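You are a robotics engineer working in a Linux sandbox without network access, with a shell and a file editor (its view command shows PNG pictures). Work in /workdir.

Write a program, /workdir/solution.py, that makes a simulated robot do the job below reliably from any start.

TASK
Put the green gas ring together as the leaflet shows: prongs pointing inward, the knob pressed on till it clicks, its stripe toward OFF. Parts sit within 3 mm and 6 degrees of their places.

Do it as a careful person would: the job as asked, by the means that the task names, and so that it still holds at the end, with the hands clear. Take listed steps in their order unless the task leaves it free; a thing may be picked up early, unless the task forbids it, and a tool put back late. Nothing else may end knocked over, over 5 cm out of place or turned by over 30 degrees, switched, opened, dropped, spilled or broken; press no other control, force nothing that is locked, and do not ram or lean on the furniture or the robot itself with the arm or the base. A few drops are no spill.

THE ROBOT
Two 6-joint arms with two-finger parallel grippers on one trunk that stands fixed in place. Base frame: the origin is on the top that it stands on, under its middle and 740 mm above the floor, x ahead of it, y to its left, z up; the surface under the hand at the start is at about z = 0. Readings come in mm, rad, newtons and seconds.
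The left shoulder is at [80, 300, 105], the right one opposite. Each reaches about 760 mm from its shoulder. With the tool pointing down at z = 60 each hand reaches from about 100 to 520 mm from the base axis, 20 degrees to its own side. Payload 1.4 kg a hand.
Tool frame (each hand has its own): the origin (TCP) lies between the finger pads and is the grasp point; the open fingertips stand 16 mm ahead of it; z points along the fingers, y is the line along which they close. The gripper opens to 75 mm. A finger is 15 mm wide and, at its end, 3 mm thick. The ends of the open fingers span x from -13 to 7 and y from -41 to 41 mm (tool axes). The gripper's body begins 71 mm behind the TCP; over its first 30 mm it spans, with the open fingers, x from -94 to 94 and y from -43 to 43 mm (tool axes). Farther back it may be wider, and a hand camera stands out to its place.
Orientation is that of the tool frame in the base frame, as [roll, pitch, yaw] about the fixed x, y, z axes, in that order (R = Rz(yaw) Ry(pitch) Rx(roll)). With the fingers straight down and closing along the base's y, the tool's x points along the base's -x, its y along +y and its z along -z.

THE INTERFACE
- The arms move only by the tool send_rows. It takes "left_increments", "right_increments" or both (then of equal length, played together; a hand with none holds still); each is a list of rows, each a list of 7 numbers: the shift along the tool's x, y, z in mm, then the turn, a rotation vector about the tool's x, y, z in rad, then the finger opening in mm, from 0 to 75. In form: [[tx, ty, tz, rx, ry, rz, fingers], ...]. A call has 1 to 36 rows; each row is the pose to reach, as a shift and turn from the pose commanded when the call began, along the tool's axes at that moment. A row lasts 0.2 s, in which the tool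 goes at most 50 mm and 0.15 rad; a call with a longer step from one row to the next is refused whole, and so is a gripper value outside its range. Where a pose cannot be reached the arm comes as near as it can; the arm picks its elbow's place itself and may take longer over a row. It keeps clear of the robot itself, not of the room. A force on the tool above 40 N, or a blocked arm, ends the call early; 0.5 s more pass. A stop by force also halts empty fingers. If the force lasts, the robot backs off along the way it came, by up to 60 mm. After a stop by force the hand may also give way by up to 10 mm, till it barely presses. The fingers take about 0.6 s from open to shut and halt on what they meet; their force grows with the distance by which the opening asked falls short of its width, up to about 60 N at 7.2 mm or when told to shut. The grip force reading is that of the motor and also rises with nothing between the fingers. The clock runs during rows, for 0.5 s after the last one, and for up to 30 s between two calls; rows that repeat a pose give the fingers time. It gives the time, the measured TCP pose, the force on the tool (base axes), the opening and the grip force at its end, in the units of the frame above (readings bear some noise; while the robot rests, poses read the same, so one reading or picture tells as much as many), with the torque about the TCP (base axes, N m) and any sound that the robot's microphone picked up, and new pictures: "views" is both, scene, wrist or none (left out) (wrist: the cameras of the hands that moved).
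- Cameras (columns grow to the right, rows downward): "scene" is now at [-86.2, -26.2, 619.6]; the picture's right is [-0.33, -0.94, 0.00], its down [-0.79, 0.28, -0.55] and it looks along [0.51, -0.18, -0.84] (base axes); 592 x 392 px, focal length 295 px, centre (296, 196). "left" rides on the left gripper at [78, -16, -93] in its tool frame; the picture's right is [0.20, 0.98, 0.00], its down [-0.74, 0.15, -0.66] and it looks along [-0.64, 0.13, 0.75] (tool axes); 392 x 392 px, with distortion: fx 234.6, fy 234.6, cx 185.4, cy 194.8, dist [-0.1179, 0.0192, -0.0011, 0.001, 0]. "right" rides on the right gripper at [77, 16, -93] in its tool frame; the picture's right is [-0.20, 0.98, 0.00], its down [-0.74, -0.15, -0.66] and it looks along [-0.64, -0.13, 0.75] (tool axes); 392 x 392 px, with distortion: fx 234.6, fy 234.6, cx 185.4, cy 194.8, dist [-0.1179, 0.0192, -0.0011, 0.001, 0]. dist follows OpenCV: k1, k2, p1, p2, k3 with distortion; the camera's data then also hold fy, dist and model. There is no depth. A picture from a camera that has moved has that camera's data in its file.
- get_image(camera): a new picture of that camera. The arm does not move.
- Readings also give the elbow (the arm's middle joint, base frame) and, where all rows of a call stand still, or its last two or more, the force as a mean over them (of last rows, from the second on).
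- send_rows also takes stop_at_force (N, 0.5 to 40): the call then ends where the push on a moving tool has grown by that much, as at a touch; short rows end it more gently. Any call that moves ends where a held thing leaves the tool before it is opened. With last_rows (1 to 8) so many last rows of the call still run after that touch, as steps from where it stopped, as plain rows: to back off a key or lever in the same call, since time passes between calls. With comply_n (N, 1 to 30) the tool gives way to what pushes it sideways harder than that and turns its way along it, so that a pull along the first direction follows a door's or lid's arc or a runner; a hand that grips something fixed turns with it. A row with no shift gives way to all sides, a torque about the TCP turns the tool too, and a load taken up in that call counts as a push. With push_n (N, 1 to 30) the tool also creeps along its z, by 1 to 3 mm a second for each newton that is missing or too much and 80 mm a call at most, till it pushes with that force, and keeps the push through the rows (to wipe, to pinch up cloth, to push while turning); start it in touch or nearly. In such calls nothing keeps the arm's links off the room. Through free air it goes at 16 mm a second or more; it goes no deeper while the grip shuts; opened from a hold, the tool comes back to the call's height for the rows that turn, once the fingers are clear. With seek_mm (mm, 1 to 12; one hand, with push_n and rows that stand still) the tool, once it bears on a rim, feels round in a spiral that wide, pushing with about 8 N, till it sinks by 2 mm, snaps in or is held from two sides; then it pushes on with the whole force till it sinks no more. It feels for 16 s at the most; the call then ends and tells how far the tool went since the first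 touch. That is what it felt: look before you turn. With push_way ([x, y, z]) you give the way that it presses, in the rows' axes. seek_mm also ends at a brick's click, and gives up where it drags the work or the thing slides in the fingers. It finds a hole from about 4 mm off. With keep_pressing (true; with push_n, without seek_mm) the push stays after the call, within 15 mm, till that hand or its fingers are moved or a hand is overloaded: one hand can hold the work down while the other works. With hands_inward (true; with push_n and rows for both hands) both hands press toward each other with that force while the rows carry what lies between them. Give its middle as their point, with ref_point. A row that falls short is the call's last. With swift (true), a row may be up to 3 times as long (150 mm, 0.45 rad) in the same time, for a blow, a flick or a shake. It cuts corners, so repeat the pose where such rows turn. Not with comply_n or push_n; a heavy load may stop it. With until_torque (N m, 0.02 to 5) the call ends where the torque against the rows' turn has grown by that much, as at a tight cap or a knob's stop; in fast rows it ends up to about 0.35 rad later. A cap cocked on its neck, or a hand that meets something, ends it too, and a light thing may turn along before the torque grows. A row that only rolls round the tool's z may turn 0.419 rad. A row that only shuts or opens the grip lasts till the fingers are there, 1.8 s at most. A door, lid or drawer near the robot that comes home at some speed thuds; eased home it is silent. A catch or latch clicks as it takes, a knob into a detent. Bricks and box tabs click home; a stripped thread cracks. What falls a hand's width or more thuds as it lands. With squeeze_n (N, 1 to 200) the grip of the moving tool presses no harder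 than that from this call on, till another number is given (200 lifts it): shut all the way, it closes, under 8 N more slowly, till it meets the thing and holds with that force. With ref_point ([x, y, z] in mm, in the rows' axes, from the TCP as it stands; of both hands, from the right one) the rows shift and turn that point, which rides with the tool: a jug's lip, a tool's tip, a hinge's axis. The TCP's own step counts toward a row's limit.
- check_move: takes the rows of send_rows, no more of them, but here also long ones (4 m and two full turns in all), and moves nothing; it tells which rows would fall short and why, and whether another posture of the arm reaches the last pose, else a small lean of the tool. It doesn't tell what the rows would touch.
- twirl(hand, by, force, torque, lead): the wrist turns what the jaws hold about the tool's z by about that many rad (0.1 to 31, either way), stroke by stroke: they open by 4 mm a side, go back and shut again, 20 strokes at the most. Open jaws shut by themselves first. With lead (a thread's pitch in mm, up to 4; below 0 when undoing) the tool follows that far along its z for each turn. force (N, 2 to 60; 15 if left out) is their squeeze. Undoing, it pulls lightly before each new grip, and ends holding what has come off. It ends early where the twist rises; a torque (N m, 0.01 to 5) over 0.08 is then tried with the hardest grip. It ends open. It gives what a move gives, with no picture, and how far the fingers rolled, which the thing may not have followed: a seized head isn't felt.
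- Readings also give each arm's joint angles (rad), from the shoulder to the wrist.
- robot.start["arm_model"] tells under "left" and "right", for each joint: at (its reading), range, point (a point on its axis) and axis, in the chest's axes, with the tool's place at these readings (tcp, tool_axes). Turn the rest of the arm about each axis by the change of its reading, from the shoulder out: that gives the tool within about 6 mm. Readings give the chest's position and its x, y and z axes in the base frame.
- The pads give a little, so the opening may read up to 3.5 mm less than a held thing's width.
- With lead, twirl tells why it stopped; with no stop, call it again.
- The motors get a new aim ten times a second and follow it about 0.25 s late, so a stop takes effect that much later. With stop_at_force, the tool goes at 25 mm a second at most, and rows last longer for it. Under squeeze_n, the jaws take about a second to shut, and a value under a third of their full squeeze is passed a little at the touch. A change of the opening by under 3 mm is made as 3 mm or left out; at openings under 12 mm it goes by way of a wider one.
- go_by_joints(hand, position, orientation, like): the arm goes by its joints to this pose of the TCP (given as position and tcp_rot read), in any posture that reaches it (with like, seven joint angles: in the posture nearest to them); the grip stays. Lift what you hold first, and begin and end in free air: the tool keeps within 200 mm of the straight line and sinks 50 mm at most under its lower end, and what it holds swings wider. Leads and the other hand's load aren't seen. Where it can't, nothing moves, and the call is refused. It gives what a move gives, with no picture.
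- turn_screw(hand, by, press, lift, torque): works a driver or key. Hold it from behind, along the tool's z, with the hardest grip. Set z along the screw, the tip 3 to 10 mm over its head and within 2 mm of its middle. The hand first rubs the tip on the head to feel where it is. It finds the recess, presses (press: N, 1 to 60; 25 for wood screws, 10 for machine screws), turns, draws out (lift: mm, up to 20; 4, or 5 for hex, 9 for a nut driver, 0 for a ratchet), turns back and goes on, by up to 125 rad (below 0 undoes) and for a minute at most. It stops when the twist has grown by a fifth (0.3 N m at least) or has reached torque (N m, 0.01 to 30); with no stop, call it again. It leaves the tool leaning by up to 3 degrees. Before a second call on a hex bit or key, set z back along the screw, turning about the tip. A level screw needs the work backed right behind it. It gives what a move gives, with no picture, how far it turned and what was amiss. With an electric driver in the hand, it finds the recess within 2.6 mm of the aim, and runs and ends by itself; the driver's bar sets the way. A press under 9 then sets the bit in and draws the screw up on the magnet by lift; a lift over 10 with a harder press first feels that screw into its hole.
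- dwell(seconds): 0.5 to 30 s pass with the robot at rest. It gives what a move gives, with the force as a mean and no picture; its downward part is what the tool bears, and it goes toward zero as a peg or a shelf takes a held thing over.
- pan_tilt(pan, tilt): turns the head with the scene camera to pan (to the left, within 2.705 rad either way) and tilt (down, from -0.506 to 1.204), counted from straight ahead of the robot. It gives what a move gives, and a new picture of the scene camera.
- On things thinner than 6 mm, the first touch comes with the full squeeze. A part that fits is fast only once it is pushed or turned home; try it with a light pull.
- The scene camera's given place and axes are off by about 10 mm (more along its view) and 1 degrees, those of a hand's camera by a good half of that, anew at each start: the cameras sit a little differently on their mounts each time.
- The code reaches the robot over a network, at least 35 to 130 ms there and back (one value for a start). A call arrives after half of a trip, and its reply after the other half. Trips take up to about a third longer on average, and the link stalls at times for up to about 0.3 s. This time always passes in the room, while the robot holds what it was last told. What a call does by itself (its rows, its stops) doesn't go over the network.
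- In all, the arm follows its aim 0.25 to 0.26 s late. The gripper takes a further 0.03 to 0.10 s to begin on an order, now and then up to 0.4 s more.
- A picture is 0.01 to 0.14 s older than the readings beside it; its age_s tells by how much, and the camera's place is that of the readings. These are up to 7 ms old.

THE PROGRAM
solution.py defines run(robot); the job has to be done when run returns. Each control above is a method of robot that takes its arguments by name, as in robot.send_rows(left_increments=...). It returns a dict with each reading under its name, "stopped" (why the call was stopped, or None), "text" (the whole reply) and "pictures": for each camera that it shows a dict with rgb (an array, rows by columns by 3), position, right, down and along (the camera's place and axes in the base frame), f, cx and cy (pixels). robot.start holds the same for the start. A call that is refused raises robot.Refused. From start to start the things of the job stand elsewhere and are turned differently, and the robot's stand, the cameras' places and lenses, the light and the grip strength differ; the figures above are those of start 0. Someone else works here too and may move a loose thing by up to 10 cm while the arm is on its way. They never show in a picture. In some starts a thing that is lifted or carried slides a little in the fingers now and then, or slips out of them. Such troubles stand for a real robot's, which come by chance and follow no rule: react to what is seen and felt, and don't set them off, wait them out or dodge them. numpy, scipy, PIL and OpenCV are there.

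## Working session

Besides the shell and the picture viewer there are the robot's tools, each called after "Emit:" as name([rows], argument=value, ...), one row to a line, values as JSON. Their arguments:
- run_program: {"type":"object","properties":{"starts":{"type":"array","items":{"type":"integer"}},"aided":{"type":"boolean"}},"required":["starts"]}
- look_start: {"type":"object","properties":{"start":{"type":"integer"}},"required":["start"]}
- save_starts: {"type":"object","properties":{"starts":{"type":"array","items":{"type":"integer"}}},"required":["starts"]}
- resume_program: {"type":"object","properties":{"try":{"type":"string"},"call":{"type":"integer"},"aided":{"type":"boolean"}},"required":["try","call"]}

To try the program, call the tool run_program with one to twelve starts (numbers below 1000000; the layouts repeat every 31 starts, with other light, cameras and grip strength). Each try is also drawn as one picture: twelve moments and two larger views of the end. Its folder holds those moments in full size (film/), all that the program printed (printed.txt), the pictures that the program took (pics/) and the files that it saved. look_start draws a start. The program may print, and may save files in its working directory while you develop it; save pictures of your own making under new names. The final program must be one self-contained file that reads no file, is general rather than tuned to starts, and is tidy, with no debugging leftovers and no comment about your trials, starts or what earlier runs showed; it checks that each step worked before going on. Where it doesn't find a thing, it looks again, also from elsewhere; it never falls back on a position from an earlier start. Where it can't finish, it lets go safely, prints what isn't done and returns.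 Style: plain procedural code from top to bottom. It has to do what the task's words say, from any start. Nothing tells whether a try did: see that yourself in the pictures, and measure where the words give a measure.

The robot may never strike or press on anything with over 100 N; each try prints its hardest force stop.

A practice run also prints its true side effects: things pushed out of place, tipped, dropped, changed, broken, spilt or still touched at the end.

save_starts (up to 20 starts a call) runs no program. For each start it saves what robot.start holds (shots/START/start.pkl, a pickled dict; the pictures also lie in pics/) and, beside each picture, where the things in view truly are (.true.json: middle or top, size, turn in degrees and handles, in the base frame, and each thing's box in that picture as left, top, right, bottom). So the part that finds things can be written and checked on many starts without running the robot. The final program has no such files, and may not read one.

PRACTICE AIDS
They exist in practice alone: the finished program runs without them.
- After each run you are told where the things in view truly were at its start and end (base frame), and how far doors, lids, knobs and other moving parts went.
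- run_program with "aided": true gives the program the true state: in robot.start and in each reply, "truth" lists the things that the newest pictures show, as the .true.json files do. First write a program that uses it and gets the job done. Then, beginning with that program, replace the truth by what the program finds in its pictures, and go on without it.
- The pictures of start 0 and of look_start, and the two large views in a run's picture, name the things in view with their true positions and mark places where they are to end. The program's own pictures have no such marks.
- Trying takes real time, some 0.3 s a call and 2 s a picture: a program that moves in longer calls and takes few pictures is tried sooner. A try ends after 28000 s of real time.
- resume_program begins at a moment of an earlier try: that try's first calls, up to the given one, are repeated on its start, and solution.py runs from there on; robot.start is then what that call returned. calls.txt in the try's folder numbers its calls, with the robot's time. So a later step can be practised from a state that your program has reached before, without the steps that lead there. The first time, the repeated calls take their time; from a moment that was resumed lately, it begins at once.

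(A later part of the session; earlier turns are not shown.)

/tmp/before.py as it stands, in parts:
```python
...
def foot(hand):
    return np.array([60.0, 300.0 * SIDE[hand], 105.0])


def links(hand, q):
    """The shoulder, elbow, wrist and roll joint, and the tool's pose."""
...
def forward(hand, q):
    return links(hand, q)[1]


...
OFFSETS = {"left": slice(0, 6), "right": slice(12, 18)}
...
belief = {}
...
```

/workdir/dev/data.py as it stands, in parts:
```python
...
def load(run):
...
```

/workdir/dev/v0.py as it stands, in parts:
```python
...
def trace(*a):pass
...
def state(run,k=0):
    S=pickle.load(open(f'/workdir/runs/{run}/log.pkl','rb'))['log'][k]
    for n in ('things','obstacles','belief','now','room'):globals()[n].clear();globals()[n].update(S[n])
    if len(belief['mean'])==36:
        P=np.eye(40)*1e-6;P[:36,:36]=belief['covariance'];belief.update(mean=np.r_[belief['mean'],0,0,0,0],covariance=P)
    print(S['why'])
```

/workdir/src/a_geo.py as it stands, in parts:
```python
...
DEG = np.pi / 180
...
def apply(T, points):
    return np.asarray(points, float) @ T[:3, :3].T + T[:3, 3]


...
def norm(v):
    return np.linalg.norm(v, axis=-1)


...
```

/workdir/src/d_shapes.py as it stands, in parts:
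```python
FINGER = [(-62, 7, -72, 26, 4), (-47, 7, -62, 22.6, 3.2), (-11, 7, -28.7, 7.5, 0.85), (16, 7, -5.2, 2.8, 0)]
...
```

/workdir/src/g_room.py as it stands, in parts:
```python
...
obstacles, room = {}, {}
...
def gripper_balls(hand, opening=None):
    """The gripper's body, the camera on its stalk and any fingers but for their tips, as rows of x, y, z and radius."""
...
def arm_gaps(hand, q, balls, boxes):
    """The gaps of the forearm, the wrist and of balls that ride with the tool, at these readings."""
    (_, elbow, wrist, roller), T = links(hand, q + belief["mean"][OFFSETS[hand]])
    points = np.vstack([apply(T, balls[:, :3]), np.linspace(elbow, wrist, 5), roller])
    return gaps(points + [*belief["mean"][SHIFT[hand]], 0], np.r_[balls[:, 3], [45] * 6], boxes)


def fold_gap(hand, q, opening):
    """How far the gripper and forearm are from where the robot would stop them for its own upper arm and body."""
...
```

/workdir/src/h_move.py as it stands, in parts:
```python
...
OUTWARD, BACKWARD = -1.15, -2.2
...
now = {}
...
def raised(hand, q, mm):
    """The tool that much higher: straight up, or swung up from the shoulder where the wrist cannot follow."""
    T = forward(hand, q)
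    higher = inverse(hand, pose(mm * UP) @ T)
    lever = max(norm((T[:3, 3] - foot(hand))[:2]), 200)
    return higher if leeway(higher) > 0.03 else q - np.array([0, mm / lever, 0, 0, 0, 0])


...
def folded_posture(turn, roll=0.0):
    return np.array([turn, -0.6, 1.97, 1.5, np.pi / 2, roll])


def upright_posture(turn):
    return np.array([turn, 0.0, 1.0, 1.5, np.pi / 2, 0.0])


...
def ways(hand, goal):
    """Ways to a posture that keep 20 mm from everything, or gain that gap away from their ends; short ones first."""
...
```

```bash
cd /workdir; cp dev/final_v1.py solution.py; for s in 330 392 361 423; do echo "=== $s"; awk '/APPROACH ring/{p=1} p' runs/037_start$s/trace.txt | grep -v "   fit\|  spot" | cut -c1-250 | awk '/no reach/{n++; if(n%6!=1) next} {print}' | head -$([ $s = 392 ] && echo 95 || echo 45); done
```

```text
=== 330
312 #44 APPROACH ring [  0.34 216.69] 0 stove {'left': 9, 'right': 4} [('r', 9.0, 54), ('l', 9.9, 8.3), ('l', 9.9, 8.3), ('l', 10.2, 8.3), ('l', 11.2, 8.3), ('r', 11.9, 54), ('l', 12.1, 8.3), ('l', 12.5, 8.3)]
332 #44   no reach right [1.73, 0.6, 1.52, 0.33, 1.57, 0.03] 21 right hand would fall short: row 21 (row 21: the arm would meet the robot's body; short by 12.0 mm and 0.0 rad; no clear posture reaches the last pose from here; it does with the tool tu
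337 #44   no reach left [2.07, -0.15, 2.49, 1.13, 1.45, 0.22] 14 left hand would fall short: row 14 (row 14: the arm would meet the robot's body; short by 12.0 mm and 0.0 rad; no clear posture reaches the last pose from here; it does with the tool tu
342 #44   no reach left [1.76, -0.19, 2.52, 1.11, 1.38, 0.53] 14 left hand would fall short: row 14 (row 14: the arm would meet the robot's body; short by 18.0 mm and 0.0 rad; no clear posture reaches the last pose from here; it does with the tool tu
347 #44   no reach left [1.56, 0.01, 2.46, 1.16, 1.27, 0.51] 14 left hand would fall short: row 14 (row 14: the arm would meet the robot's body; short by 22.0 mm and 0.0 rad; no clear posture reaches the last pose from here; it does with the tool tur
349 #44 APPROACH ring [  0.34 216.69] 8 stove {'left': 9, 'right': 4} [('r', 14.6, 54), ('l', 15.8, 8.3), ('l', 16.7, 8.3), ('l', 16.8, 8.3), ('l', 16.9, 8.3), ('l', 17.0, 8.3), ('l', 17.1, 8.3), ('r', 17.4, 54)]
362 #44   no reach right [1.73, 0.6, 1.52, 0.33, 1.57, 0.03] 21 right hand would fall short: row 21 (row 21: the arm would meet the robot's body; short by 12.0 mm and 0.0 rad; no clear posture reaches the last pose from here; it does with the tool tu
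367 #44   no reach left [1.97, -0.15, 2.49, 1.13, 1.43, 0.33] 14 left hand would fall short: row 14 (row 14: the arm would meet the robot's body; short by 11.0 mm and 0.0 rad; no clear posture reaches the last pose from here; it does with the tool tu
371 #44   no reach left [1.86, -0.17, 2.5, 1.12, 1.4, 0.43] 16 left hand would fall short: row 16 (row 16: the arm would meet the robot's body; short by 11.0 mm and 0.0 rad; no clear posture reaches the last pose from here; it does with the tool turn
375 #44   no reach left [2.16, 0.09, 2.39, 1.21, 1.46, 0.1] 15 left hand would fall short: row 15 (row 15: the arm would meet the robot's body; short by 7.0 mm and 0.0 rad; no clear posture reaches the last pose from here; it does with the tool turne
379 #44 APPROACH ring [  0.34 216.69] 16 stove {'left': 12, 'right': 14} [('r', 11.1, 54), ('r', 11.9, 54), ('r', 11.9, 54), ('r', 13.0, 54), ('r', 13.0, 54), ('r', 13.6, 54), ('r', 13.9, 54), ('r', 14.6, 54)]
399 #44   no reach right [1.7, 0.55, 1.64, 0.18, 1.42, -0.16] 22 right hand would fall short: row 22 (row 22: the arm would meet the robot's body; short by 21.0 mm and 0.0 rad; no clear posture reaches the last pose from here)
405 #44   no reach right [1.75, 0.68, 1.35, 0.52, 1.68, 0.24] 21 right hand would fall short: row 21 (row 21: the arm would meet the robot's body; short by 3.0 mm and 0.0 rad; no clear posture reaches the last pose from here; it does with the tool tu
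419 #45 SETBACK lost sight of the ring
422 #45 FIND ring
432 #46 FOUND ring [-43. 293.] 0
432 #46 APPROACH ring [-42.96 293.47] 20 stove {'left': 56, 'right': 0} [('l', 7.1, 54), ('l', 7.2, 54), ('l', 7.3, 54), ('l', 7.5, 54), ('l', 7.5, 54), ('l', 7.6, 54), ('l', 7.9, 54), ('l', 8.0, 54)]
449 #46   no reach left [2.73, -0.08, 2.3, 1.45, 1.4, 0.23] 44 left hand would fall short: row 34, 35, 36 (row 34: the arm would meet the robot's body; short by 16.0 mm and 0.175 rad; no clear posture reaches the last pose from here)
456 #46   no reach left [2.84, 0.07, 2.24, 1.5, 1.43, 0.13] 41 left hand would fall short: row 27, 28, 29, 30, 31, 32, 33, 34, 35, 36 (row 27: the arm would meet the robot's body; short by 7.0 mm and 0.052 rad; no clear posture reaches the last pose 
476 #47 LEG ring left 7.47 -39 54 stove [0. 0.]
480 #47      settle [ 1.44 -0.28 -0.2 ] [-0.05 -0.04 -0.21  0.03 -0.04  0.12] 0.16
484 #47      settle [ 1.09 -0.58 -0.38] [-0.11  0.02 -0.13  0.    0.04 -0.01] 0.16
488 #47      settle [ 0.78  0.04 -0.15] [-0.13 -0.03 -0.04 -0.04  0.07  0.01] 0.16
492 #48      settle [ 0.83 -0.06  1.02] [-0.12 -0.17  0.    0.07  0.1  -0.07] 0.13
496 #48      settle [-0.25  0.49 -0.21] [-0.09 -0.15  0.01  0.04  0.04 -0.01] 0.13
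500 #50 grip ring [ 0.34 -0.21  0.69  0.09  0.27 -0.09]
503 #51    held ring 0.63 0.64
511 #52    held ring 0.65 0.66
511 #52 align ring [-4.82  0.42 47.75 -0.06  0.5  -0.36]
515 #52      settle [ 2.24 -1.03  3.6 ] [-0.09 -0.17 -0.18 -0.02  0.38 -0.01] 0.39
515 #53    held ring 0.68 0.69
515 #53 align ring [-2.58  1.23 19.08  0.24  0.87 -0.16]
520 #53      settle [ 1.17 -0.22  1.84] [-0.06 -0.14 -0.26 -0.04  0.64  0.08] 0.39
524 #53      settle [ 0.54 -0.16  0.23] [-0.05 -0.08 -0.28 -0.08  0.74  0.12] 0.39
524 #54    held ring 0.63 0.63
524 #54 align ring [-0.43  0.62 10.19 -0.19  0.18 -0.06]
528 #54 sink ring [ 0.05 -0.73 -0.02 -0.42 -0.2   0.11]
530 #54 sink ring [ 0.48 -0.27 -0.28 -0.2  -0.28  0.36]
530 #55    held ring 0.65 0.65
530 #55 after ring [ 0.45  0.27  0.03 -0.05 -0.11  0.46]
534 #56 placed ring 0.78 127 [ 0.18  0.38 -0.3  -0.18 -0.03 -0.  ]
534 #56 APPROACH cap [ 69.68 -82.25] 0 stove {'left': 128, 'right': 36} [('l', 2.3, 57), ('l', 2.4, 57), ('l', 2.4, 57), ('l', 2.5, 57), ('l', 2.6, 57), ('l', 2.7, 57), ('l', 2.7, 57), ('l', 2.7, 57)]
548 #57 LEG cap left 2.35 8 57 stove [0. 0.]
552 #57      settle [-2.09  0.92 -2.12] [-0.05  0.05 -0.2  -0.1   0.42 -0.04] 0.35
556 #57      settle [-1.42  0.01  0.54] [-0.03  0.06 -0.27 -0.01  0.22 -0.05] 0.35
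=== 392
339 #45 APPROACH ring [-10.82 220.21] 0 stove {'left': 14, 'right': 18} [('r', 7.0, 54), ('r', 7.0, 54), ('r', 7.7, 54), ('r', 8.3, 54), ('r', 8.5, 54), ('r', 8.7, 54), ('l', 8.8, 8.3), ('r', 8.8, 54)]
384 #46 LEG ring right 8.53 34 54 stove [0. 0.]
388 #46      settle [  4.56  -7.94 -10.58] [-0.06  0.23  0.38  0.6   0.54  0.07] 0.17
392 #46      settle [ 4.06 -7.6  -9.9 ] [-0.12  0.5   0.64  1.2   0.98  0.15] 0.17
396 #46      settle [ 4.12 -7.26 -8.72] [-0.25  0.79  0.77  1.2   1.2   0.34] 0.17
400 #46      settle [ 3.92 -7.02 -8.37] [-0.37  1.03  0.98  1.2   1.2   0.54] 0.17
405 #47      settle [ 8.06 -9.41 -5.56] [-0.29  0.04  0.13  1.16  0.41  0.12] 0.18
409 #47      settle [ 8.09 -8.28 -5.99] [-0.57  0.06  0.38  1.2   0.89  0.31] 0.18
413 #47      settle [ 7.34 -7.54 -6.16] [-0.8   0.1   0.63  1.2   1.2   0.5 ] 0.18
417 #47      settle [ 6.96 -7.35 -5.91] [-1.01  0.26  0.63  1.2   1.2   0.66] 0.18
421 #48      settle [ 8.54 -7.94 -6.14] [-0.26  0.09  0.12  0.98  0.61  0.18] 0.18
425 #48      settle [ 7.86 -6.59 -6.54] [-0.52  0.26  0.19  1.2   1.14  0.34] 0.18
429 #48      settle [ 7.1  -5.73 -6.96] [-0.73  0.4   0.4   1.2   1.2   0.51] 0.18
433 #48      settle [ 6.91 -5.62 -6.77] [-0.93  0.54  0.6   1.2   1.2   0.55] 0.18
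437 #49      settle [ 8.23 -6.51 -7.57] [-0.24  0.06  0.4   0.5   0.63  0.16] 0.18
441 #49      settle [ 7.55 -6.18 -7.28] [-0.46  0.16  0.7   1.04  1.2   0.31] 0.18
445 #49      settle [ 7.26 -5.8  -6.89] [-0.68  0.46  0.58  1.2   1.2   0.43] 0.18
449 #49      settle [ 7.09 -5.69 -6.82] [-0.86  0.73  0.51  1.2   1.2   0.55] 0.18
450 #50 STOP None right hand out of reach, approached as far as the arm can: row 2 (row 2: the arm would meet the robot's body; short by 5.0 mm and 0.0 rad) | right joints allow a turn about the tool's z of: [0.0, -1.222]
455 #50 STOP None right hand out of reach, approached as far as the arm can: row 3 (row 3: the arm would meet the robot's body; short by 3.0 mm and 0.0 rad) | right joints allow a turn about the tool's z of: [0.0, -0.349]
456 #51 grip ring [26.62 10.17 -3.46 -2.35  5.92  4.22]
456 #51 SETBACK the fingers do not come round the ring
458 #51 APPROACH ring [ -5.76 215.27] 5 stove {'left': 14, 'right': 13} [('l', 9.1, 8.3), ('l', 9.2, 8.3), ('l', 9.4, 8.3), ('l', 10.5, 8.3), ('l', 11.0, 8.3), ('l', 12.2, 8.3), ('r', 12.8, 54), ('r', 13.0, 54)]
483 #51   no reach left [2.12, -0.23, 2.31, 1.39, 1.44, 0.27] 36 left hand would fall short: row 10, 11, 12, 13, 14, 15, 16, 17, 18, 19, 20, 21, 22, 23, 24, 25, 26, 27, 28, 29, 30, 31, 32, 33, 34, 35, 36 (row 10: the arm would meet the other arm; sho
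505 #51   no reach left [1.91, -0.25, 2.32, 1.38, 1.39, 0.48] 33 left hand would fall short: row 2, 3, 4, 5, 6, 7, 8, 9, 10, 11, 12, 13, 14, 15, 16, 17, 18, 19, 20, 21, 22, 23, 24, 25, 26, 27, 28, 29, 30, 31, 32, 33 (row 2: the arm would meet the oth
527 #51   no reach left [2.2, -0.01, 2.23, 1.47, 1.45, 0.14] 36 left hand would fall short: row 2, 3, 4, 5, 6, 7, 8, 9, 10, 11, 12, 13, 14, 15, 16, 17, 18, 19, 20, 21, 22, 23, 24, 25, 26, 27, 28, 29, 30, 31, 32, 33, 34, 35, 36 (row 2: the arm would m
540 #51   no reach right [1.71, 0.83, 1.05, 0.82, 1.33, -0.58] 5 right hand would fall short: row 5 (row 5: the arm would meet the robot's body; short by 5.0 mm and 0.0 rad; no clear posture reaches the last pose from here; it does with the tool turn
545 #51 APPROACH ring [ -5.76 215.27] 13 stove {'left': 14, 'right': 13} [('r', 14.2, 54), ('l', 14.9, 8.3), ('l', 15.5, 8.3), ('l', 15.6, 8.3), ('r', 15.7, 54), ('l', 15.8, 8.3), ('r', 15.9, 54), ('r', 15.9, 54)]
559 #52 LEG ring right 14.20 29 54 stove [0. 0.]
564 #52      settle [ 4.32 -8.22 -7.67] [-0.08  0.3   0.01  0.96  0.41  0.23] 0.13
568 #52      settle [ 3.72 -7.12 -7.21] [-0.17  0.4   0.4   1.2   0.69  0.4 ] 0.13
572 #52      settle [ 4.02 -7.22 -6.29] [-0.25  0.5   0.66  1.2   1.03  0.6 ] 0.13
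576 #52      settle [ 3.91 -7.1  -5.81] [-0.36  0.61  0.87  1.2   1.2   0.72] 0.13
580 #53      settle [ 7.26 -8.07 -4.56] [-0.24  0.    0.22  0.87  0.39  0.09] 0.13
584 #53      settle [ 6.51 -6.82 -4.78] [-0.44  0.04  0.43  1.2   0.83  0.28] 0.13
588 #53      settle [ 6.34 -5.69 -5.39] [-0.62  0.09  0.7   1.2   1.2   0.46] 0.13
592 #53      settle [ 6.04 -5.49 -5.25] [-0.8   0.26  0.76  1.2   1.2   0.58] 0.13
596 #54      settle [ 7.4  -6.3  -5.16] [-0.24  0.06  0.21  0.64  0.45  0.14] 0.13
600 #54      settle [ 7.02 -5.89 -5.08] [-0.46  0.17  0.34  1.2   0.89  0.21] 0.13
604 #54      settle [ 6.43 -5.46 -5.12] [-0.67  0.31  0.44  1.2   1.2   0.32] 0.13
608 #54      settle [ 6.06 -5.24 -4.95] [-0.84  0.44  0.53  1.2   1.2   0.42] 0.13
613 #55      settle [ 7.48 -5.98 -5.48] [-0.22  0.14  0.1   0.71  0.54  0.09] 0.13
617 #55      settle [ 6.81 -4.73 -5.81] [-0.42  0.31  0.22  1.2   1.02  0.17] 0.13
621 #55      settle [ 6.42 -4.21 -5.74] [-0.6   0.53  0.26  1.2   1.2   0.3 ] 0.13
625 #55      settle [ 6.33 -4.18 -5.62] [-0.78  0.6   0.56  1.2   1.2   0.4 ] 0.13
626 #56 STOP None right hand out of reach, approached as far as the arm can: row 4 (row 4: the arm would meet the robot's body; short by 6.0 mm and 0.0 rad) | right joints allow a turn about the tool's z of: [0.0, -1.222]
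631 #56 STOP None right hand out of reach, approached as far as the arm can: row 4 (row 4: the arm would meet the robot's body; short by 3.0 mm and 0.0 rad) | right joints allow a turn about the tool's z of: [0.0, -0.349]
632 #57 grip ring [23.81  9.41 -6.78 -2.34  5.52  3.69]
632 #57 SETBACK the fingers do not come round the ring
634 #57 APPROACH ring [ -6.25 214.84] 14 stove {'left': 21, 'right': 17} [('l', 14.4, 8.3), ('l', 14.7, 8.3), ('l', 14.8, 8.3), ('l', 14.8, 8.3), ('l', 14.9, 8.3), ('r', 14.9, 54), ('l', 15.6, 8.3), ('l', 15.7, 8.3)]
656 #57   no reach left [2.05, -0.5, 2.4, 1.32, 1.51, 0.63] 34 left hand would fall short: row 9, 10, 11, 12, 13, 14, 15, 16, 17, 18, 19, 20, 21, 22, 23, 24, 25, 26, 27, 28, 29, 30, 31, 32, 33, 34 (row 9: the arm would meet the other arm; short by 13
675 #57   no reach left [2.58, -0.09, 2.3, 1.42, 1.74, -0.47] 41 left hand would fall short: row 3, 4, 5, 6, 7, 8, 9, 10, 11, 12, 13, 14, 15, 16, 17, 18, 19, 20, 21, 22, 23, 24, 25, 26, 27, 28, 29, 30, 31, 32, 33, 34, 35, 36 (row 3: the arm would mee
694 #57   no reach left [2.12, -0.22, 2.3, 1.39, 1.44, 0.27] 36 left hand would fall short: row 3, 4, 5, 6, 7, 8, 9, 10, 11, 12, 13, 14, 15, 16, 17, 18, 19, 20, 21, 22, 23, 24, 25, 26, 27, 28, 29, 30, 31, 32, 33, 34, 35, 36 (row 3: the arm would meet
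704 #57   no reach left [2.2, -0.01, 2.23, 1.47, 1.45, 0.14] 36 left hand would fall short: row 3, 4, 5, 6, 7, 8, 9, 10, 11, 12, 13, 14, 15, 16, 17, 18, 19, 20, 21, 22, 23, 24, 25, 26, 27, 28, 29, 30, 31, 32, 33, 34, 35, 36 (row 3: the arm would meet
713 #57 APPROACH ring [ -6.25 214.84] 22 stove {'left': 31, 'right': 28} [('r', 12.7, 54), ('l', 13.3, 8.3), ('r', 13.7, 54), ('r', 13.8, 54), ('r', 14.0, 54), ('r', 14.2, 54), ('l', 14.4, 8.3), ('l', 14.4, 8.3)]
725 #57   no reach right [1.74, 0.6, 1.5, 0.33, 1.58, 0.04] 7 right hand would fall short: row 7 (row 7: the arm would meet the robot's body; short by 12.0 mm and 0.0 rad; no clear posture reaches the last pose from here; it does with the tool turned
741 #58 LEG ring right 13.75 34 54 stove [0. 0.]
746 #58      settle [ 7.83 -3.99 -7.39] [-0.23  0.21  0.21  0.35  0.52  0.02] 0.29
750 #58      settle [ 7.62 -3.84 -6.75] [-0.45  0.35  0.49  0.61  1.01  0.  ] 0.29
754 #58      settle [ 7.43 -3.53 -6.05] [-0.66  0.52  0.64  0.97  1.2  -0.1 ] 0.29
754 #58 STOP None right hand out of reach, approached as far as the arm can: row 1 (row 1: the arm would meet the robot's body; short by 4.0 mm and 0.017 rad) | right joints allow a turn about the tool's z of: [0.175, -0.873]
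755 #58      settle [ 9.78 -3.95 -6.85] [-0.96  0.71  0.8   1.2   1.2  -0.21] 0.29
759 #59      settle [ 7.72 -3.97 -3.57] [-0.21  0.07  0.01  0.63  0.53 -0.05] 0.28
763 #59      settle [ 7.43 -3.64 -3.42] [-0.42  0.14  0.04  1.19  1.04 -0.11] 0.28
767 #59      settle [ 6.94 -2.88 -3.63] [-0.6   0.19  0.17  1.2   1.2  -0.16] 0.28
771 #59      settle [ 6.65 -2.77 -3.53] [-0.77  0.25  0.27  1.2   1.2  -0.21] 0.28
776 #60      settle [ 9.41 -3.65 -4.09] [-0.31 -0.02  0.27  0.32  0.52 -0.12] 0.29
780 #60      settle [ 8.94 -3.35 -3.75] [-0.58  0.04  0.35  0.81  1.06 -0.22] 0.29
781 #60 STOP None right hand out of reach, approached as far as the arm can: row 3 (row 3: the arm would meet the robot's body; short by 3.0 mm and 0.0 rad) | right joints allow a turn about the tool's z of: [0.175, -1.047]
782 #60      settle [10.9  -4.04 -4.07] [-0.92  0.07  0.49  1.2   1.2  -0.31] 0.29
783 #60 STOP None right hand out of reach, approached as far as the arm can: row 3 (row 3: the arm would meet the robot's body; short by 7.0 mm and 0.017 rad) | right joints allow a turn about the tool's z of: [0.175, -1.047]
784 #60      settle [11.38 -3.72 -3.71] [-1.2   0.07  0.65  1.2   1.2  -0.4 ] 0.29
788 #61      settle [ 7.4  -2.35 -3.67] [-0.19  0.09  0.08  0.33  0.59 -0.03] 0.28
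792 #61      settle [ 6.99 -2.24 -3.38] [-0.39  0.2   0.1   0.69  1.09 -0.07] 0.28
796 #61      settle [ 6.77 -1.71 -3.02] [-0.62  0.33  0.06  1.07  1.2  -0.14] 0.28
800 #61      settle [ 6.68 -1.49 -2.86] [-0.84  0.44  0.05  1.2   1.2  -0.24] 0.28
800 #62 STOP None right hand out of reach, approached as far as the arm can: row 1 (row 1: the arm would meet the robot's body; short by 4.0 mm and 0.0 rad) | right joints allow a turn about the tool's z of: [0.175, -1.047]
805 #63 grip ring [ 13.94 -14.05   4.13   2.1    3.42   0.62]
805 #63 SETBACK the fingers do not come round the ring
805 #63 real 822 cpu 280
=== 361
330 #46 APPROACH ring [ -8.36 223.11] 0 stove {'left': 11, 'right': 0} [('l', 9.0, 8.3), ('l', 9.1, 8.3), ('l', 9.6, 8.3), ('l', 10.3, 8.3), ('l', 13.3, 8.3), ('l', 15.0, 8.3), ('l', 15.0, 8.3), ('l', 15.6, 8.3)]
352 #47 LEG ring left 9.01 -15 8.30 stove [0. 0.]
357 #47      settle [ 0.95 -0.65 -0.05] [-0.07 -0.13 -0.2   0.02 -0.03 -0.12] 0.30
361 #47      settle [ 0.78  0.46 -0.37] [-0.11 -0.04 -0.16  0.05  0.02 -0.1 ] 0.30
365 #47      settle [-0.16  0.29  0.16] [-0.11 -0.03 -0.17  0.09 -0.01 -0.05] 0.30
369 #48      settle [-0.01 -0.19  0.78] [-0.03 -0.1  -0.24  0.17  0.04 -0.08] 0.29
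373 #50 grip ring [-0.02  0.01 -1.61 -0.18  0.25  0.13]
376 #51    held ring 0.70 0.74
382 #52    held ring 0.51 0.53
382 #52 align ring [-1.89 -2.66 46.47  0.25 -0.37  0.09]
386 #52      settle [1.73 0.01 1.01] [-0.05 -0.17 -0.22 -0.01  0.2  -0.03] 0.22
386 #53    held ring 0.42 0.47
386 #53 SLID ring [ 0.24  0.47  0.71  1.63 -0.71 -0.02]
386 #53 align ring [-1.5  -0.03 22.13  1.57  0.19 -0.44]
391 #53      settle [ 2.05 -0.98  2.89] [-0.05 -0.18 -0.47 -0.01  0.29  0.12] 0.26
395 #53      settle [ 0.36 -0.76 -0.03] [ 0.01 -0.17 -0.46 -0.08  0.34  0.  ] 0.26
395 #54    held ring 0.59 0.59
395 #54 align ring [-0.88  0.19 10.47 -0.37  0.12  0.25]
399 #54 sink ring [ 0.56  0.1   1.65 -0.03 -0.15 -0.02]
402 #54 sink ring [ 0.8   0.47  1.71 -0.07 -0.35 -0.16]
402 #55    held ring 0.79 0.81
402 #55 after ring [ 0.32  0.08  1.93 -0.17 -0.01 -0.18]
406 #56 placed ring 0.63 144 [ 0.92  0.07  0.64 -1.43 -0.56  0.  ]
406 #56 APPROACH cap [ 71.64 -85.38] 0 stove {'left': 132, 'right': 46} [('l', 2.2, 57), ('l', 2.3, 57), ('l', 2.4, 57), ('l', 2.4, 57), ('l', 2.5, 57), ('l', 2.5, 57), ('l', 2.5, 57), ('l', 2.6, 57)]
418 #57 LEG cap left 2.23 8 57 stove [0. 0.]
423 #57      settle [-1.46  2.57 -1.06] [ 0.   -0.14 -0.36  0.1   0.14 -0.11] 0.35
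427 #57      settle [-0.67 -0.66  0.71] [ 0.   -0.16 -0.4   0.09  0.01 -0.03] 0.35
431 #57      settle [-0.09  0.82 -0.69] [-0.03 -0.14 -0.35  0.11 -0.08 -0.07] 0.35
435 #57      settle [ 0.12 -0.98  0.95] [-0.03 -0.11 -0.51  0.2  -0.06 -0.02] 0.35
439 #58      settle [ 0.91  0.31 -0.66] [-0.07 -0.07 -0.49  0.2   0.01  0.01] 0.35
443 #58      settle [ 0.29  0.51 -0.97] [-0.06 -0.03 -0.45  0.21  0.08  0.11] 0.35
448 #60 grip cap [-0.59  0.54  2.13 -1.02  0.03  0.09]
452 #61    held cap 0.48 0.48
456 #62    held cap 0.64 0.68
456 #62 SLID cap [-1.12 -0.35  1.05 -0.58  0.61  0.01]
456 #62 align cap [ 4.25 -2.06 45.38  0.05  0.35 -0.15]
461 #62      settle [ 0.49 -0.98  1.22] [-0.03 -0.02 -0.59  0.25  0.02  0.06] 0.24
461 #63    held cap 0.65 0.65
461 #63 align cap [-1.66  1.66 21.99  0.36  0.48  0.18]
466 #63      settle [-1.   -0.55 -0.34] [ 0.05 -0.14 -0.43  0.15 -0.    0.07] 0.29
466 #64    held cap 0.61 0.61
466 #64 align cap [ 0.27  0.4  11.48  0.22  0.3   0.15]
471 #64 sink cap [ 0.38  0.13 -0.16 -0.03 -0.15 -0.16]
473 #64 sink cap [ 1.07  0.13 -0.57  0.07 -0.38 -0.02]
473 #65    held cap 0.66 0.66
=== 423
363 #47 APPROACH ring [ -9.22 224.37] 0 stove {'left': 19, 'right': 5} [('l', 8.7, 8.3), ('l', 8.8, 8.3), ('r', 9.0, 54), ('r', 9.0, 54), ('l', 9.1, 8.3), ('l', 9.7, 8.3), ('l', 10.1, 8.3), ('l', 10.3, 8.3)]
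373 #48 LEG ring left 8.69 -15 8.30 stove [0. 0.]
378 #48      settle [-0.31 -0.62 -0.29] [ 0.03 -0.09 -0.34  0.15 -0.08 -0.03] 0.30
382 #49      settle [ 0.4   0.63 -0.31] [ 0.05 -0.05 -0.28  0.16 -0.07 -0.01] 0.28
385 #51 grip ring [ 0.96  0.69 -0.75 -0.19  0.43 -0.02]
389 #52    held ring 0.52 0.76
389 #52 SLID ring [-1.42 -0.05  0.67  5.08 -1.27 -0.68]
398 #53    held ring 0.61 0.65
398 #53 SLID ring [ 0.21  0.18 -0.47  1.09 -0.27 -0.11]
398 #53 align ring [ 0.13 -3.33 42.61  0.08  0.39 -0.67]
403 #53      settle [-0.13 -1.98  2.05] [ 0.13 -0.18 -0.34  0.21 -0.24  0.28] 0.18
403 #54    held ring 0.65 0.65
403 #54 align ring [-0.04 -2.78 20.38 -0.35 -0.09 -0.3 ]
407 #54      settle [ 0.69 -0.14  0.15] [ 0.05 -0.09 -0.42  0.19 -0.35  0.09] 0.23
407 #55    held ring 0.61 0.62
407 #55 align ring [ 0.58 -0.75 10.56 -0.23 -0.06  0.34]
412 #55 sink ring [-0.36 -0.62  0.24 -0.01  0.08 -0.21]
414 #55 sink ring [-0.56 -0.3   0.25  0.03  0.01 -0.11]
414 #56    held ring 0.90 0.90
414 #56 after ring [-0.15 -0.26  0.21  0.2  -0.07 -0.17]
418 #57 placed ring 0.88 104 [-0.04 -0.16 -0.02 -0.93 -0.86 -0.  ]
418 #57 APPROACH cap [ 69.91 -83.76] 0 stove {'left': 142, 'right': 50} [('l', 2.4, 57), ('l', 2.4, 57), ('l', 2.5, 57), ('l', 2.6, 57), ('l', 2.6, 57), ('l', 2.6, 57), ('l', 2.7, 57), ('l', 2.7, 57)]
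426 #58 LEG cap left 2.39 -10 57 stove [0. 0.]
431 #58      settle [ 1.24  1.02 -2.88] [ 0.03  0.05 -0.34  0.16 -0.14  0.13] 0.27
435 #58      settle [ 0.32  1.15 -0.33] [ 0.02 -0.05 -0.17  0.09 -0.07  0.04] 0.27
439 #58      settle [ 0.75 -0.56  0.53] [-0.   -0.07 -0.21  0.08 -0.01  0.09] 0.27
443 #58      settle [ 0.25 -0.22 -0.34] [-0.04 -0.08 -0.16 -0.   -0.06  0.12] 0.27
447 #59      settle [-0.56  0.21 -0.27] [-0.01 -0.09 -0.11 -0.04 -0.09  0.05] 0.25
451 #61 grip cap [-0.03  0.82  0.41 -0.86  0.63  0.05]
455 #62    held cap 0.70 0.70
458 #62 STOP stopped in row 7 (left hand): the held thing left the tool; the commanded pose is now the measured one left joints allow a turn about the tool's z of: [3.491, -0.698] | stopped in row 7 (left hand): the held thing left the tool; the comm
458 #62 SETBACK the left arm was stopped: stopped in row 7 (left hand): the held thing left the tool; the commanded pose is now the measured one
462 #62 FIND cap
476 #63 FOUND cap [ 70. -63.] 0
476 #63 APPROACH cap [ 69.69 -63.2 ] 1 stove {'left': 91, 'right': 39} [('l', 2.9, 57), ('l', 3.0, 57), ('l', 3.1, 57), ('l', 3.3, 57), ('l', 3.3, 57), ('l', 3.4, 57), ('l', 3.4, 57), ('l', 3.4, 57)]
496 #64 LEG cap left 2.90 -19 57 stove [0. 0.]
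500 #64      settle [-0.31  0.57 -1.62] [ 0.03 -0.03 -0.02 -0.11 -0.02  0.03] 0.24
504 #64      settle [ 0.34 -0.4   0.5 ] [ 0.02  0.03 -0.16  0.01 -0.01  0.1 ] 0.24
508 #66 grip cap [-1.81  0.15  0.01 -0.4   0.33 -0.3 ]
512 #67    held cap 0.71 0.71
519 #68    held cap 0.64 0.64
519 #68 align cap [ 8.77  2.73 46.19  0.35 -1.28  0.07]
523 #68      settle [1.82 1.95 3.01] [-0.06 -0.23 -0.13 -0.    0.33 -0.02] 0.22
523 #69    held cap 0.62 0.62
523 #69 align cap [ 0.94 -0.81 20.14 -0.48 -0.4  -0.01]
```

View /workdir/runs/037_start392/film.png

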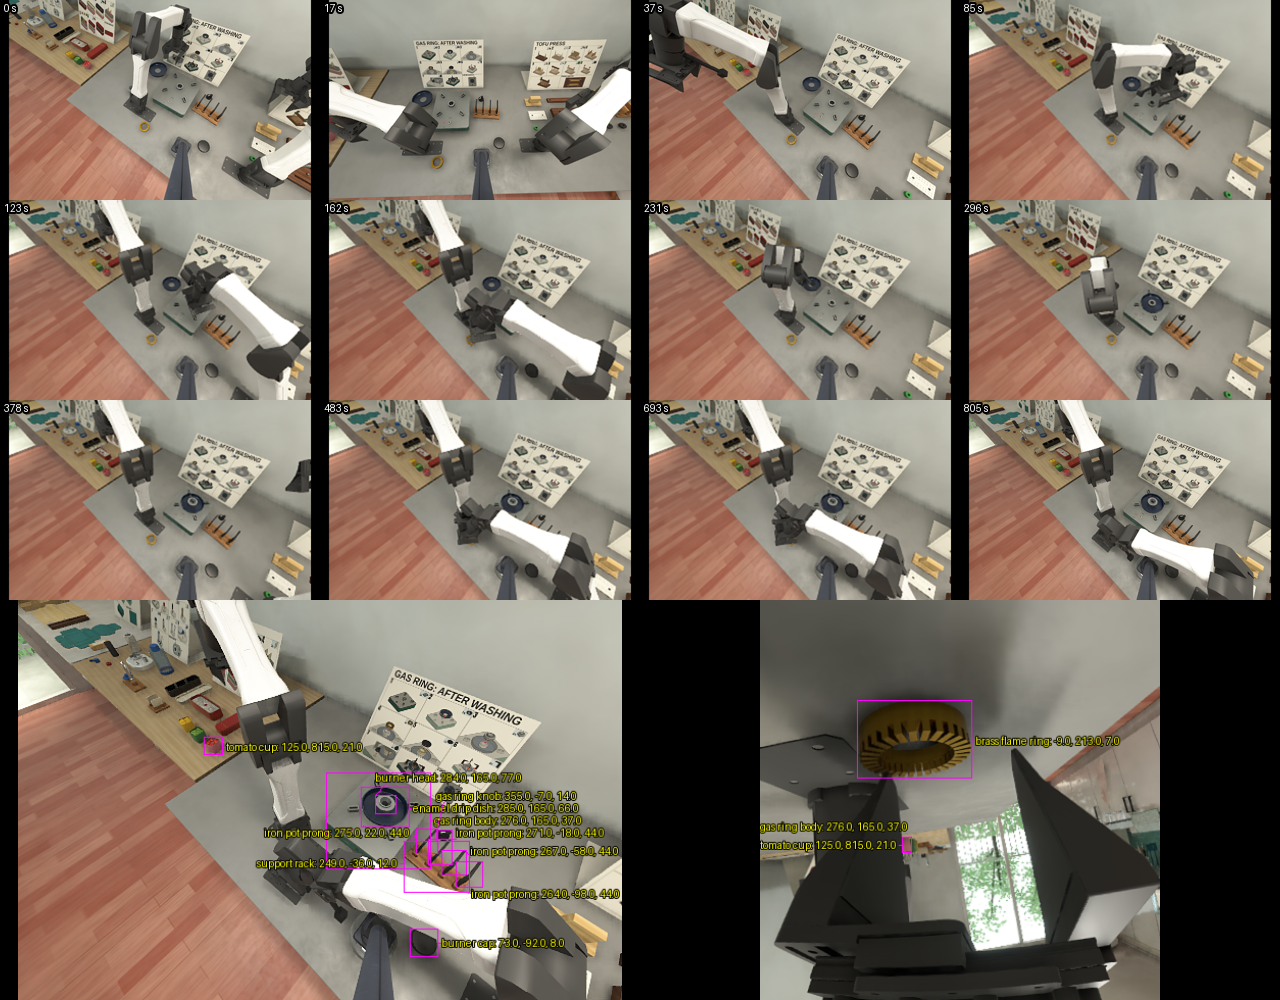

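```bash
cd /workdir/dev; cat > q71.py <<'E'
exec(open('v0.py').read())
D=pickle.load(open('/workdir/runs/037_start392/log.pkl','rb'));S=D['shots']
state('037_start392',1)
print(belief['mean'][12:18]/DEG,belief['mean'][38:40],belief['mean'][:6]/DEG,belief['mean'][36:38])
ims=[]
for n in (46,47,50,51,53,57,59,63):
    s=S[n]['shot'];q=s['joints'];h=s['hand'];L,T=links(h,q+belief['mean'][OFFSETS[h]])
    names=list(obstacles);g=arm_gaps(h,q,gripper_balls(h,74),list(obstacles.values()))
    print(n,h,q,S[n]['tool'][:3,3],'elbow',L[1],'wrist',L[2],'roller',L[3],'fold %.1f'%fold_gap(h,q,74),[(names[i],round(g[i])) for i in np.argsort(g)[:4]])
    ims.append(s['rgb'])
cv2.imwrite('../v/a.png',np.vstack([np.hstack(ims[:4]),np.hstack(ims[4:])])[:,:,::-1])
E
python3 q71.py; ls ../runs/037_start392/film; grep -n "^3[4-9][0-9] \|^38" ../runs/037_start392/trace.txt | cut -c1-220 | head -30
```

```text
the fingers do not come round the ring
[-0.94  0.84  0.04  5.12  0.95  0.42] [12.13  0.13] [ 1.42 -0.44 -0.85 -3.07  3.76 -1.23] [-14.23  -5.44]
46 right [ 1.66  0.74  0.99  0.89  1.12 -0.77] [ -4.3  216.18  85.6 ] elbow [ 46.16 -99.94 297.62] wrist [ 28.8  151.15 314.26] roller [ 26.72 181.14 246.63] fold 1.3 [('left', 6), ('stove', 53), ('mast', 64), ('ring', 77)]
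47 right [ 1.66  0.74  1.14  0.72  1.1  -0.79] [ -7.16 220.65  50.55] elbow [  46.23 -100.29  297.95] wrist [ 28.93 150.51 277.41] roller [ 26.76 181.93 210.45] fold -5.1 [('left', 2), ('stove', 35), ('ring', 42), ('table', 54)]
50 right [ 1.65  0.72  1.17  0.71  1.08 -0.8 ] [ -7.77 217.42  51.78] elbow [  47.77 -103.67  301.13] wrist [ 32.16 147.06 278.43] roller [ 30.2  178.53 211.48] fold -3.5 [('left', 5), ('stove', 33), ('ring', 44), ('table', 55)]
51 right [ 1.66  0.72  1.25  0.54  1.07 -0.81] [-15.55 232.85  39.53] elbow [  46.24 -104.01  301.35] wrist [ 28.82 143.93 258.38] roller [ 26.21 181.07 194.42] fold -7.4 [('left', 0), ('ring', 26), ('stove', 38), ('table', 40)]
53 right [ 1.68  0.8   1.02  0.84  1.17 -0.8 ] [ -8.64 219.65  48.19] elbow [ 40.71 -89.49 286.84] wrist [ 17.7  161.66 282.27] roller [ 15.17 189.25 213.66] fold -4.3 [('left', 1), ('stove', 40), ('ring', 41), ('mast', 49)]
57 right [ 1.68  0.78  1.13  0.67  1.14 -0.81] [-17.69 232.73  32.28] elbow [ 39.81 -91.77 289.11] wrist [ 15.62 157.66 260.35] roller [ 12.44 190.43 194.08] fold -4.0 [('left', -2), ('ring', 21), ('table', 35), ('stove', 43)]
59 right [1.75 0.59 1.41 0.41 1.56 0.04] [-15.53 213.93  49.03] elbow [  31.63 -132.3   322.19] wrist [ -9.55 111.12 270.47] roller [-16.74 153.65 210.35] fold 1.0 [("mast's foot", 12), ('left', 16), ('mast', 17), ('ring', 41)]
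63 right [1.76 0.59 1.48 0.3  1.56 0.04] [-19.84 217.3   33.79] elbow [  30.53 -131.62  321.59] wrist [-11.26 107.13 251.74] roller [-19.06 151.67 193.16] fold -5.1 [('left', 10), ("mast's foot", 14), ('mast', 15), ('ring', 25)]
00_0s.png
01_17s.png
02_37s.png
03_85s.png
04_123s.png
05_162s.png
06_231s.png
07_296s.png
08_378s.png
09_483s.png
10_693s.png
11_805s.png
129:384 #46    fit 1296 0.74 0.73 158 [ 4.28 -2.44  3.64  0.39  0.03  0.12]
130:384 #46 LEG ring right 8.53 34 54 stove [0. 0.]
131:388 #46      settle [  4.56  -7.94 -10.58] [-0.06  0.23  0.38  0.6   0.54  0.07] 0.17
132:392 #46      settle [ 4.06 -7.6  -9.9 ] [-0.12  0.5   0.64  1.2   0.98  0.15] 0.17
133:396 #46      settle [ 4.12 -7.26 -8.72] [-0.25  0.79  0.77  1.2   1.2   0.34] 0.17
```

View /workdir/v/a.png

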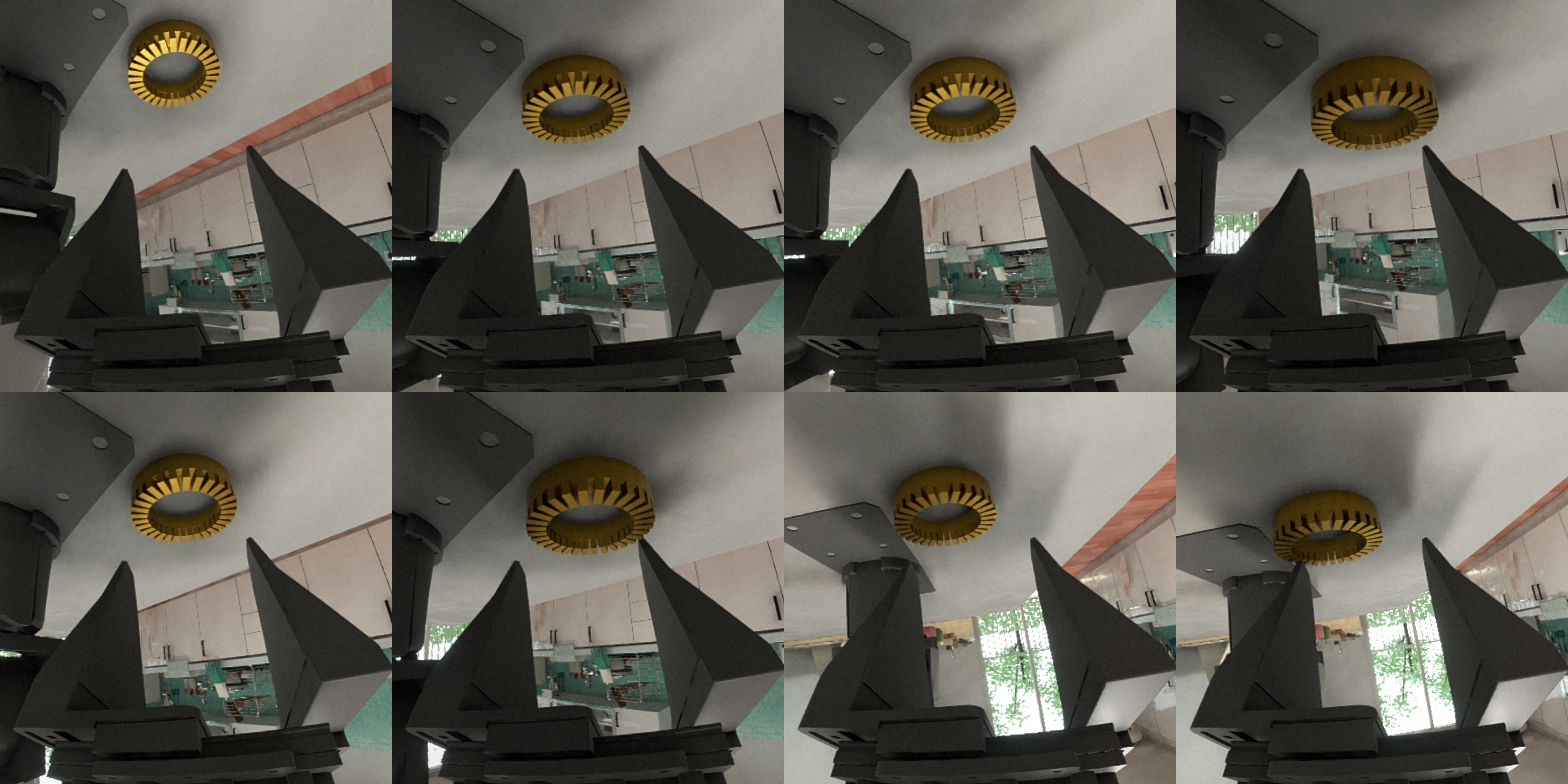

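```bash
cd /workdir/dev; cat > q72.py <<'E'
exec(open('v0.py').read())
D=pickle.load(open('/workdir/runs/037_start392/log.pkl','rb'));S=D['shots']
state('037_start392',1)
for n in (46,47,48,49,50,51,52,53,55,56,57,58,59,61,62,63):
    s=S[n]['shot'];h=s['hand'];T=S[n]['tool'];B=gripper_balls(h,74);P=apply(T,B[:,:3])
    d=norm((P-foot('left'))[:,:2])-B[:,3];i=np.argsort(d)[:3]
    print(n,[(round(d[k]),(P[k]-foot('left')*[1,1,0]).round().astype(int).tolist(),B[k,:3].round().astype(int).tolist()) for k in i],'cam',apply(T,[85,18,-103]).round())
print(FINGER)
# why no way out
state('037_start392',1)
now['aim']['right']=forward('right',raised('right',S[51]['shot']['joints'],35))
for q in (upright_posture(OUTWARD),folded_posture(OUTWARD)):print(len(list(ways('right',q))))
E
python3 q72.py; cd ..; python3 - <<'E'
import glob,re,numpy as np
tot=0
for f in sorted(glob.glob('runs/03[0-4]_*/trace.txt')):
    L=open(f).read().splitlines();intake=False;run=[]
    for l in L+['x']:
        if ' LEG ' in l:intake=l;tot+=1
        if 'settle' in l and intake:run.append(np.linalg.norm([float(x) for x in re.search(r'\[(.*?)\]',l).group(1).split()]));continue
        if len(run)==4 and run[-1]>3:print(f,intake[:50],np.round(run,1))
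        run=[]
        if ' grip ' in l or 'SETBACK' in l:intake=False
print(tot)
E
```

```text
the fingers do not come round the ring
46 [(55, [-28, -49, 155], [-32, -50, -62]), (56, [-3, -56, 121], [7, -60, -47]), (56, [-32, -48, 140], [-28, -48, -47])] cam [ 88. 125. 122.]
47 [(51, [-6, -51, 86], [7, -60, -47]), (53, [3, -53, 99], [7, -63, -62]), (54, [-31, -46, 121], [-32, -50, -62])] cam [ 87. 131.  84.]
48 [(52, [-7, -52, 86], [7, -60, -47]), (54, [2, -54, 99], [7, -63, -62]), (55, [-32, -47, 122], [-32, -50, -62])] cam [ 87. 130.  83.]
49 [(54, [-6, -53, 87], [7, -60, -47]), (56, [-31, -48, 122], [-32, -50, -62]), (56, [3, -56, 99], [7, -63, -62])] cam [ 87. 128.  85.]
50 [(54, [-7, -53, 87], [7, -60, -47]), (56, [-31, -49, 122], [-32, -50, -62]), (56, [3, -56, 99], [7, -63, -62])] cam [ 88. 128.  84.]
51 [(42, [-14, -40, 76], [7, -60, -47]), (44, [-5, -43, 87], [7, -63, -62]), (53, [-38, -39, 112], [-32, -50, -62])] cam [ 82. 143.  62.]
52 [(53, [-29, -47, 152], [-32, -50, -62]), (55, [-32, -46, 136], [-28, -48, -47]), (55, [-2, -55, 119], [7, -60, -47])] cam [ 91. 126. 128.]
53 [(51, [-10, -50, 86], [7, -60, -47]), (52, [-2, -52, 99], [7, -63, -62]), (55, [-38, -43, 119], [-32, -50, -62])] cam [ 83. 131.  93.]
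55 [(53, [-9, -52, 88], [7, -60, -47]), (54, [-1, -54, 100], [7, -63, -62]), (56, [-37, -45, 120], [-32, -50, -62])] cam [ 84. 129.  94.]
56 [(54, [-9, -53, 88], [7, -60, -47]), (55, [-1, -55, 101], [7, -63, -62]), (57, [-36, -46, 121], [-32, -50, -62])] cam [ 84. 129.  95.]
57 [(42, [-10, -41, 84], [7, -63, -62]), (43, [-19, -38, 71], [7, -60, -47]), (55, [-45, -35, 105], [-32, -50, -62])] cam [ 77. 144.  67.]
58 [(53, [-31, -45, 185], [-92, -43, -73]), (63, [-33, -56, 165], [-72, -40, -62]), (63, [-33, -56, 147], [-62, -40, -47])] cam [-12.  85. 112.]
59 [(57, [-35, -48, 161], [-92, -43, -73]), (67, [-37, -58, 122], [-62, -40, -47]), (67, [-37, -59, 140], [-72, -40, -62])] cam [-17.  84.  84.]
61 [(58, [-34, -49, 160], [-92, -43, -73]), (67, [-37, -59, 122], [-62, -40, -47]), (67, [-37, -59, 140], [-72, -40, -62])] cam [-16.  83.  84.]
62 [(57, [-32, -50, 160], [-92, -43, -73]), (67, [-35, -60, 121], [-62, -40, -47]), (67, [-34, -60, 139], [-72, -40, -62])] cam [-15.  82.  84.]
63 [(60, [-38, -48, 147], [-92, -43, -73]), (68, [-41, -57, 108], [-62, -40, -47]), (69, [-41, -58, 126], [-72, -40, -62])] cam [-19.  86.  64.]
[(-62, 7, -72, 26, 4), (-47, 7, -62, 22.6, 3.2), (-11, 7, -28.7, 7.5, 0.85), (16, 7, -5.2, 2.8, 0)]
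the fingers do not come round the ring
0
0
runs/030_start131/trace.txt 871 #97 LEG prong 0 right 31.74 72 21.60 None [264 [3.  3.6 4.7 4.4]
runs/030_start134/trace.txt 601 #78 LEG prong 0 left 9.88 0 6 stove [-62.  62. [54.8 54.8 54.3 54.3]
runs/030_start144/trace.txt 484 #59 LEG ring right 10.68 34 54 stove [0. 0.] [10.2  9.6  9.1  8.8]
runs/030_start144/trace.txt 1063 #77 LEG ring right 73.35 39 54 stove [0. 0.] [30.2 29.4 29.3 29.5]
runs/030_start144/trace.txt 1063 #77 LEG ring right 73.35 39 54 stove [0. 0.] [30.5 29.6 29.6 29.7]
runs/030_start144/trace.txt 1063 #77 LEG ring right 73.35 39 54 stove [0. 0.] [30.8 29.8 29.8 29.7]
runs/030_start144/trace.txt 1063 #77 LEG ring right 73.35 39 54 stove [0. 0.] [31.1 30.  30.  30.1]
runs/031_start163/trace.txt 902 #117 LEG knob left 3.92 23 10.40 stove [-112.  [3.1 3.5 1.2 3.2]
runs/031_start172/trace.txt 744 #103 LEG prong 2 right 5.87 46 6 stove [-62.   [2.8 5.8 1.7 4.2]
runs/032_start199/trace.txt 576 #79 LEG prong 0 left 2.26 0 7 stove [62. 62.] [2.6 1.2 1.1 3.4]
runs/033_start230/trace.txt 569 #80 LEG prong 0 left 2.32 0 7 stove [62. 62.] [2.2 1.1 1.8 3.1]
runs/033_start230/trace.txt 846 #115 LEG prong 2 left 2.04 16 7 stove [-62.  6 [3.9 2.  1.4 3.7]
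runs/033_start247/trace.txt 1064 #140 LEG prong 0 left 2.92 29 7 stove [-62.   [1.1 2.1 2.9 3.5]
643
```

```bash
cd /workdir; python3 - <<'E'
import cv2,numpy as np
a=[cv2.imread('runs/037_start392/film/'+f) for f in ('08_378s.png','09_483s.png','11_805s.png')]
print(a[0].shape)
h,w=a[0].shape[:2]
c=[cv2.resize(i[int(.2*h):int(.9*h),int(.3*w):int(.7*w)],None,fx=520/(.4*w),fy=520/(.4*w),interpolation=cv2.INTER_CUBIC) for i in a]
cv2.imwrite('v/b.png',np.clip((np.hstack(c)/255.)**.6*255,0,255).astype(np.uint8))
E
```

```text
(400, 640, 3)
```

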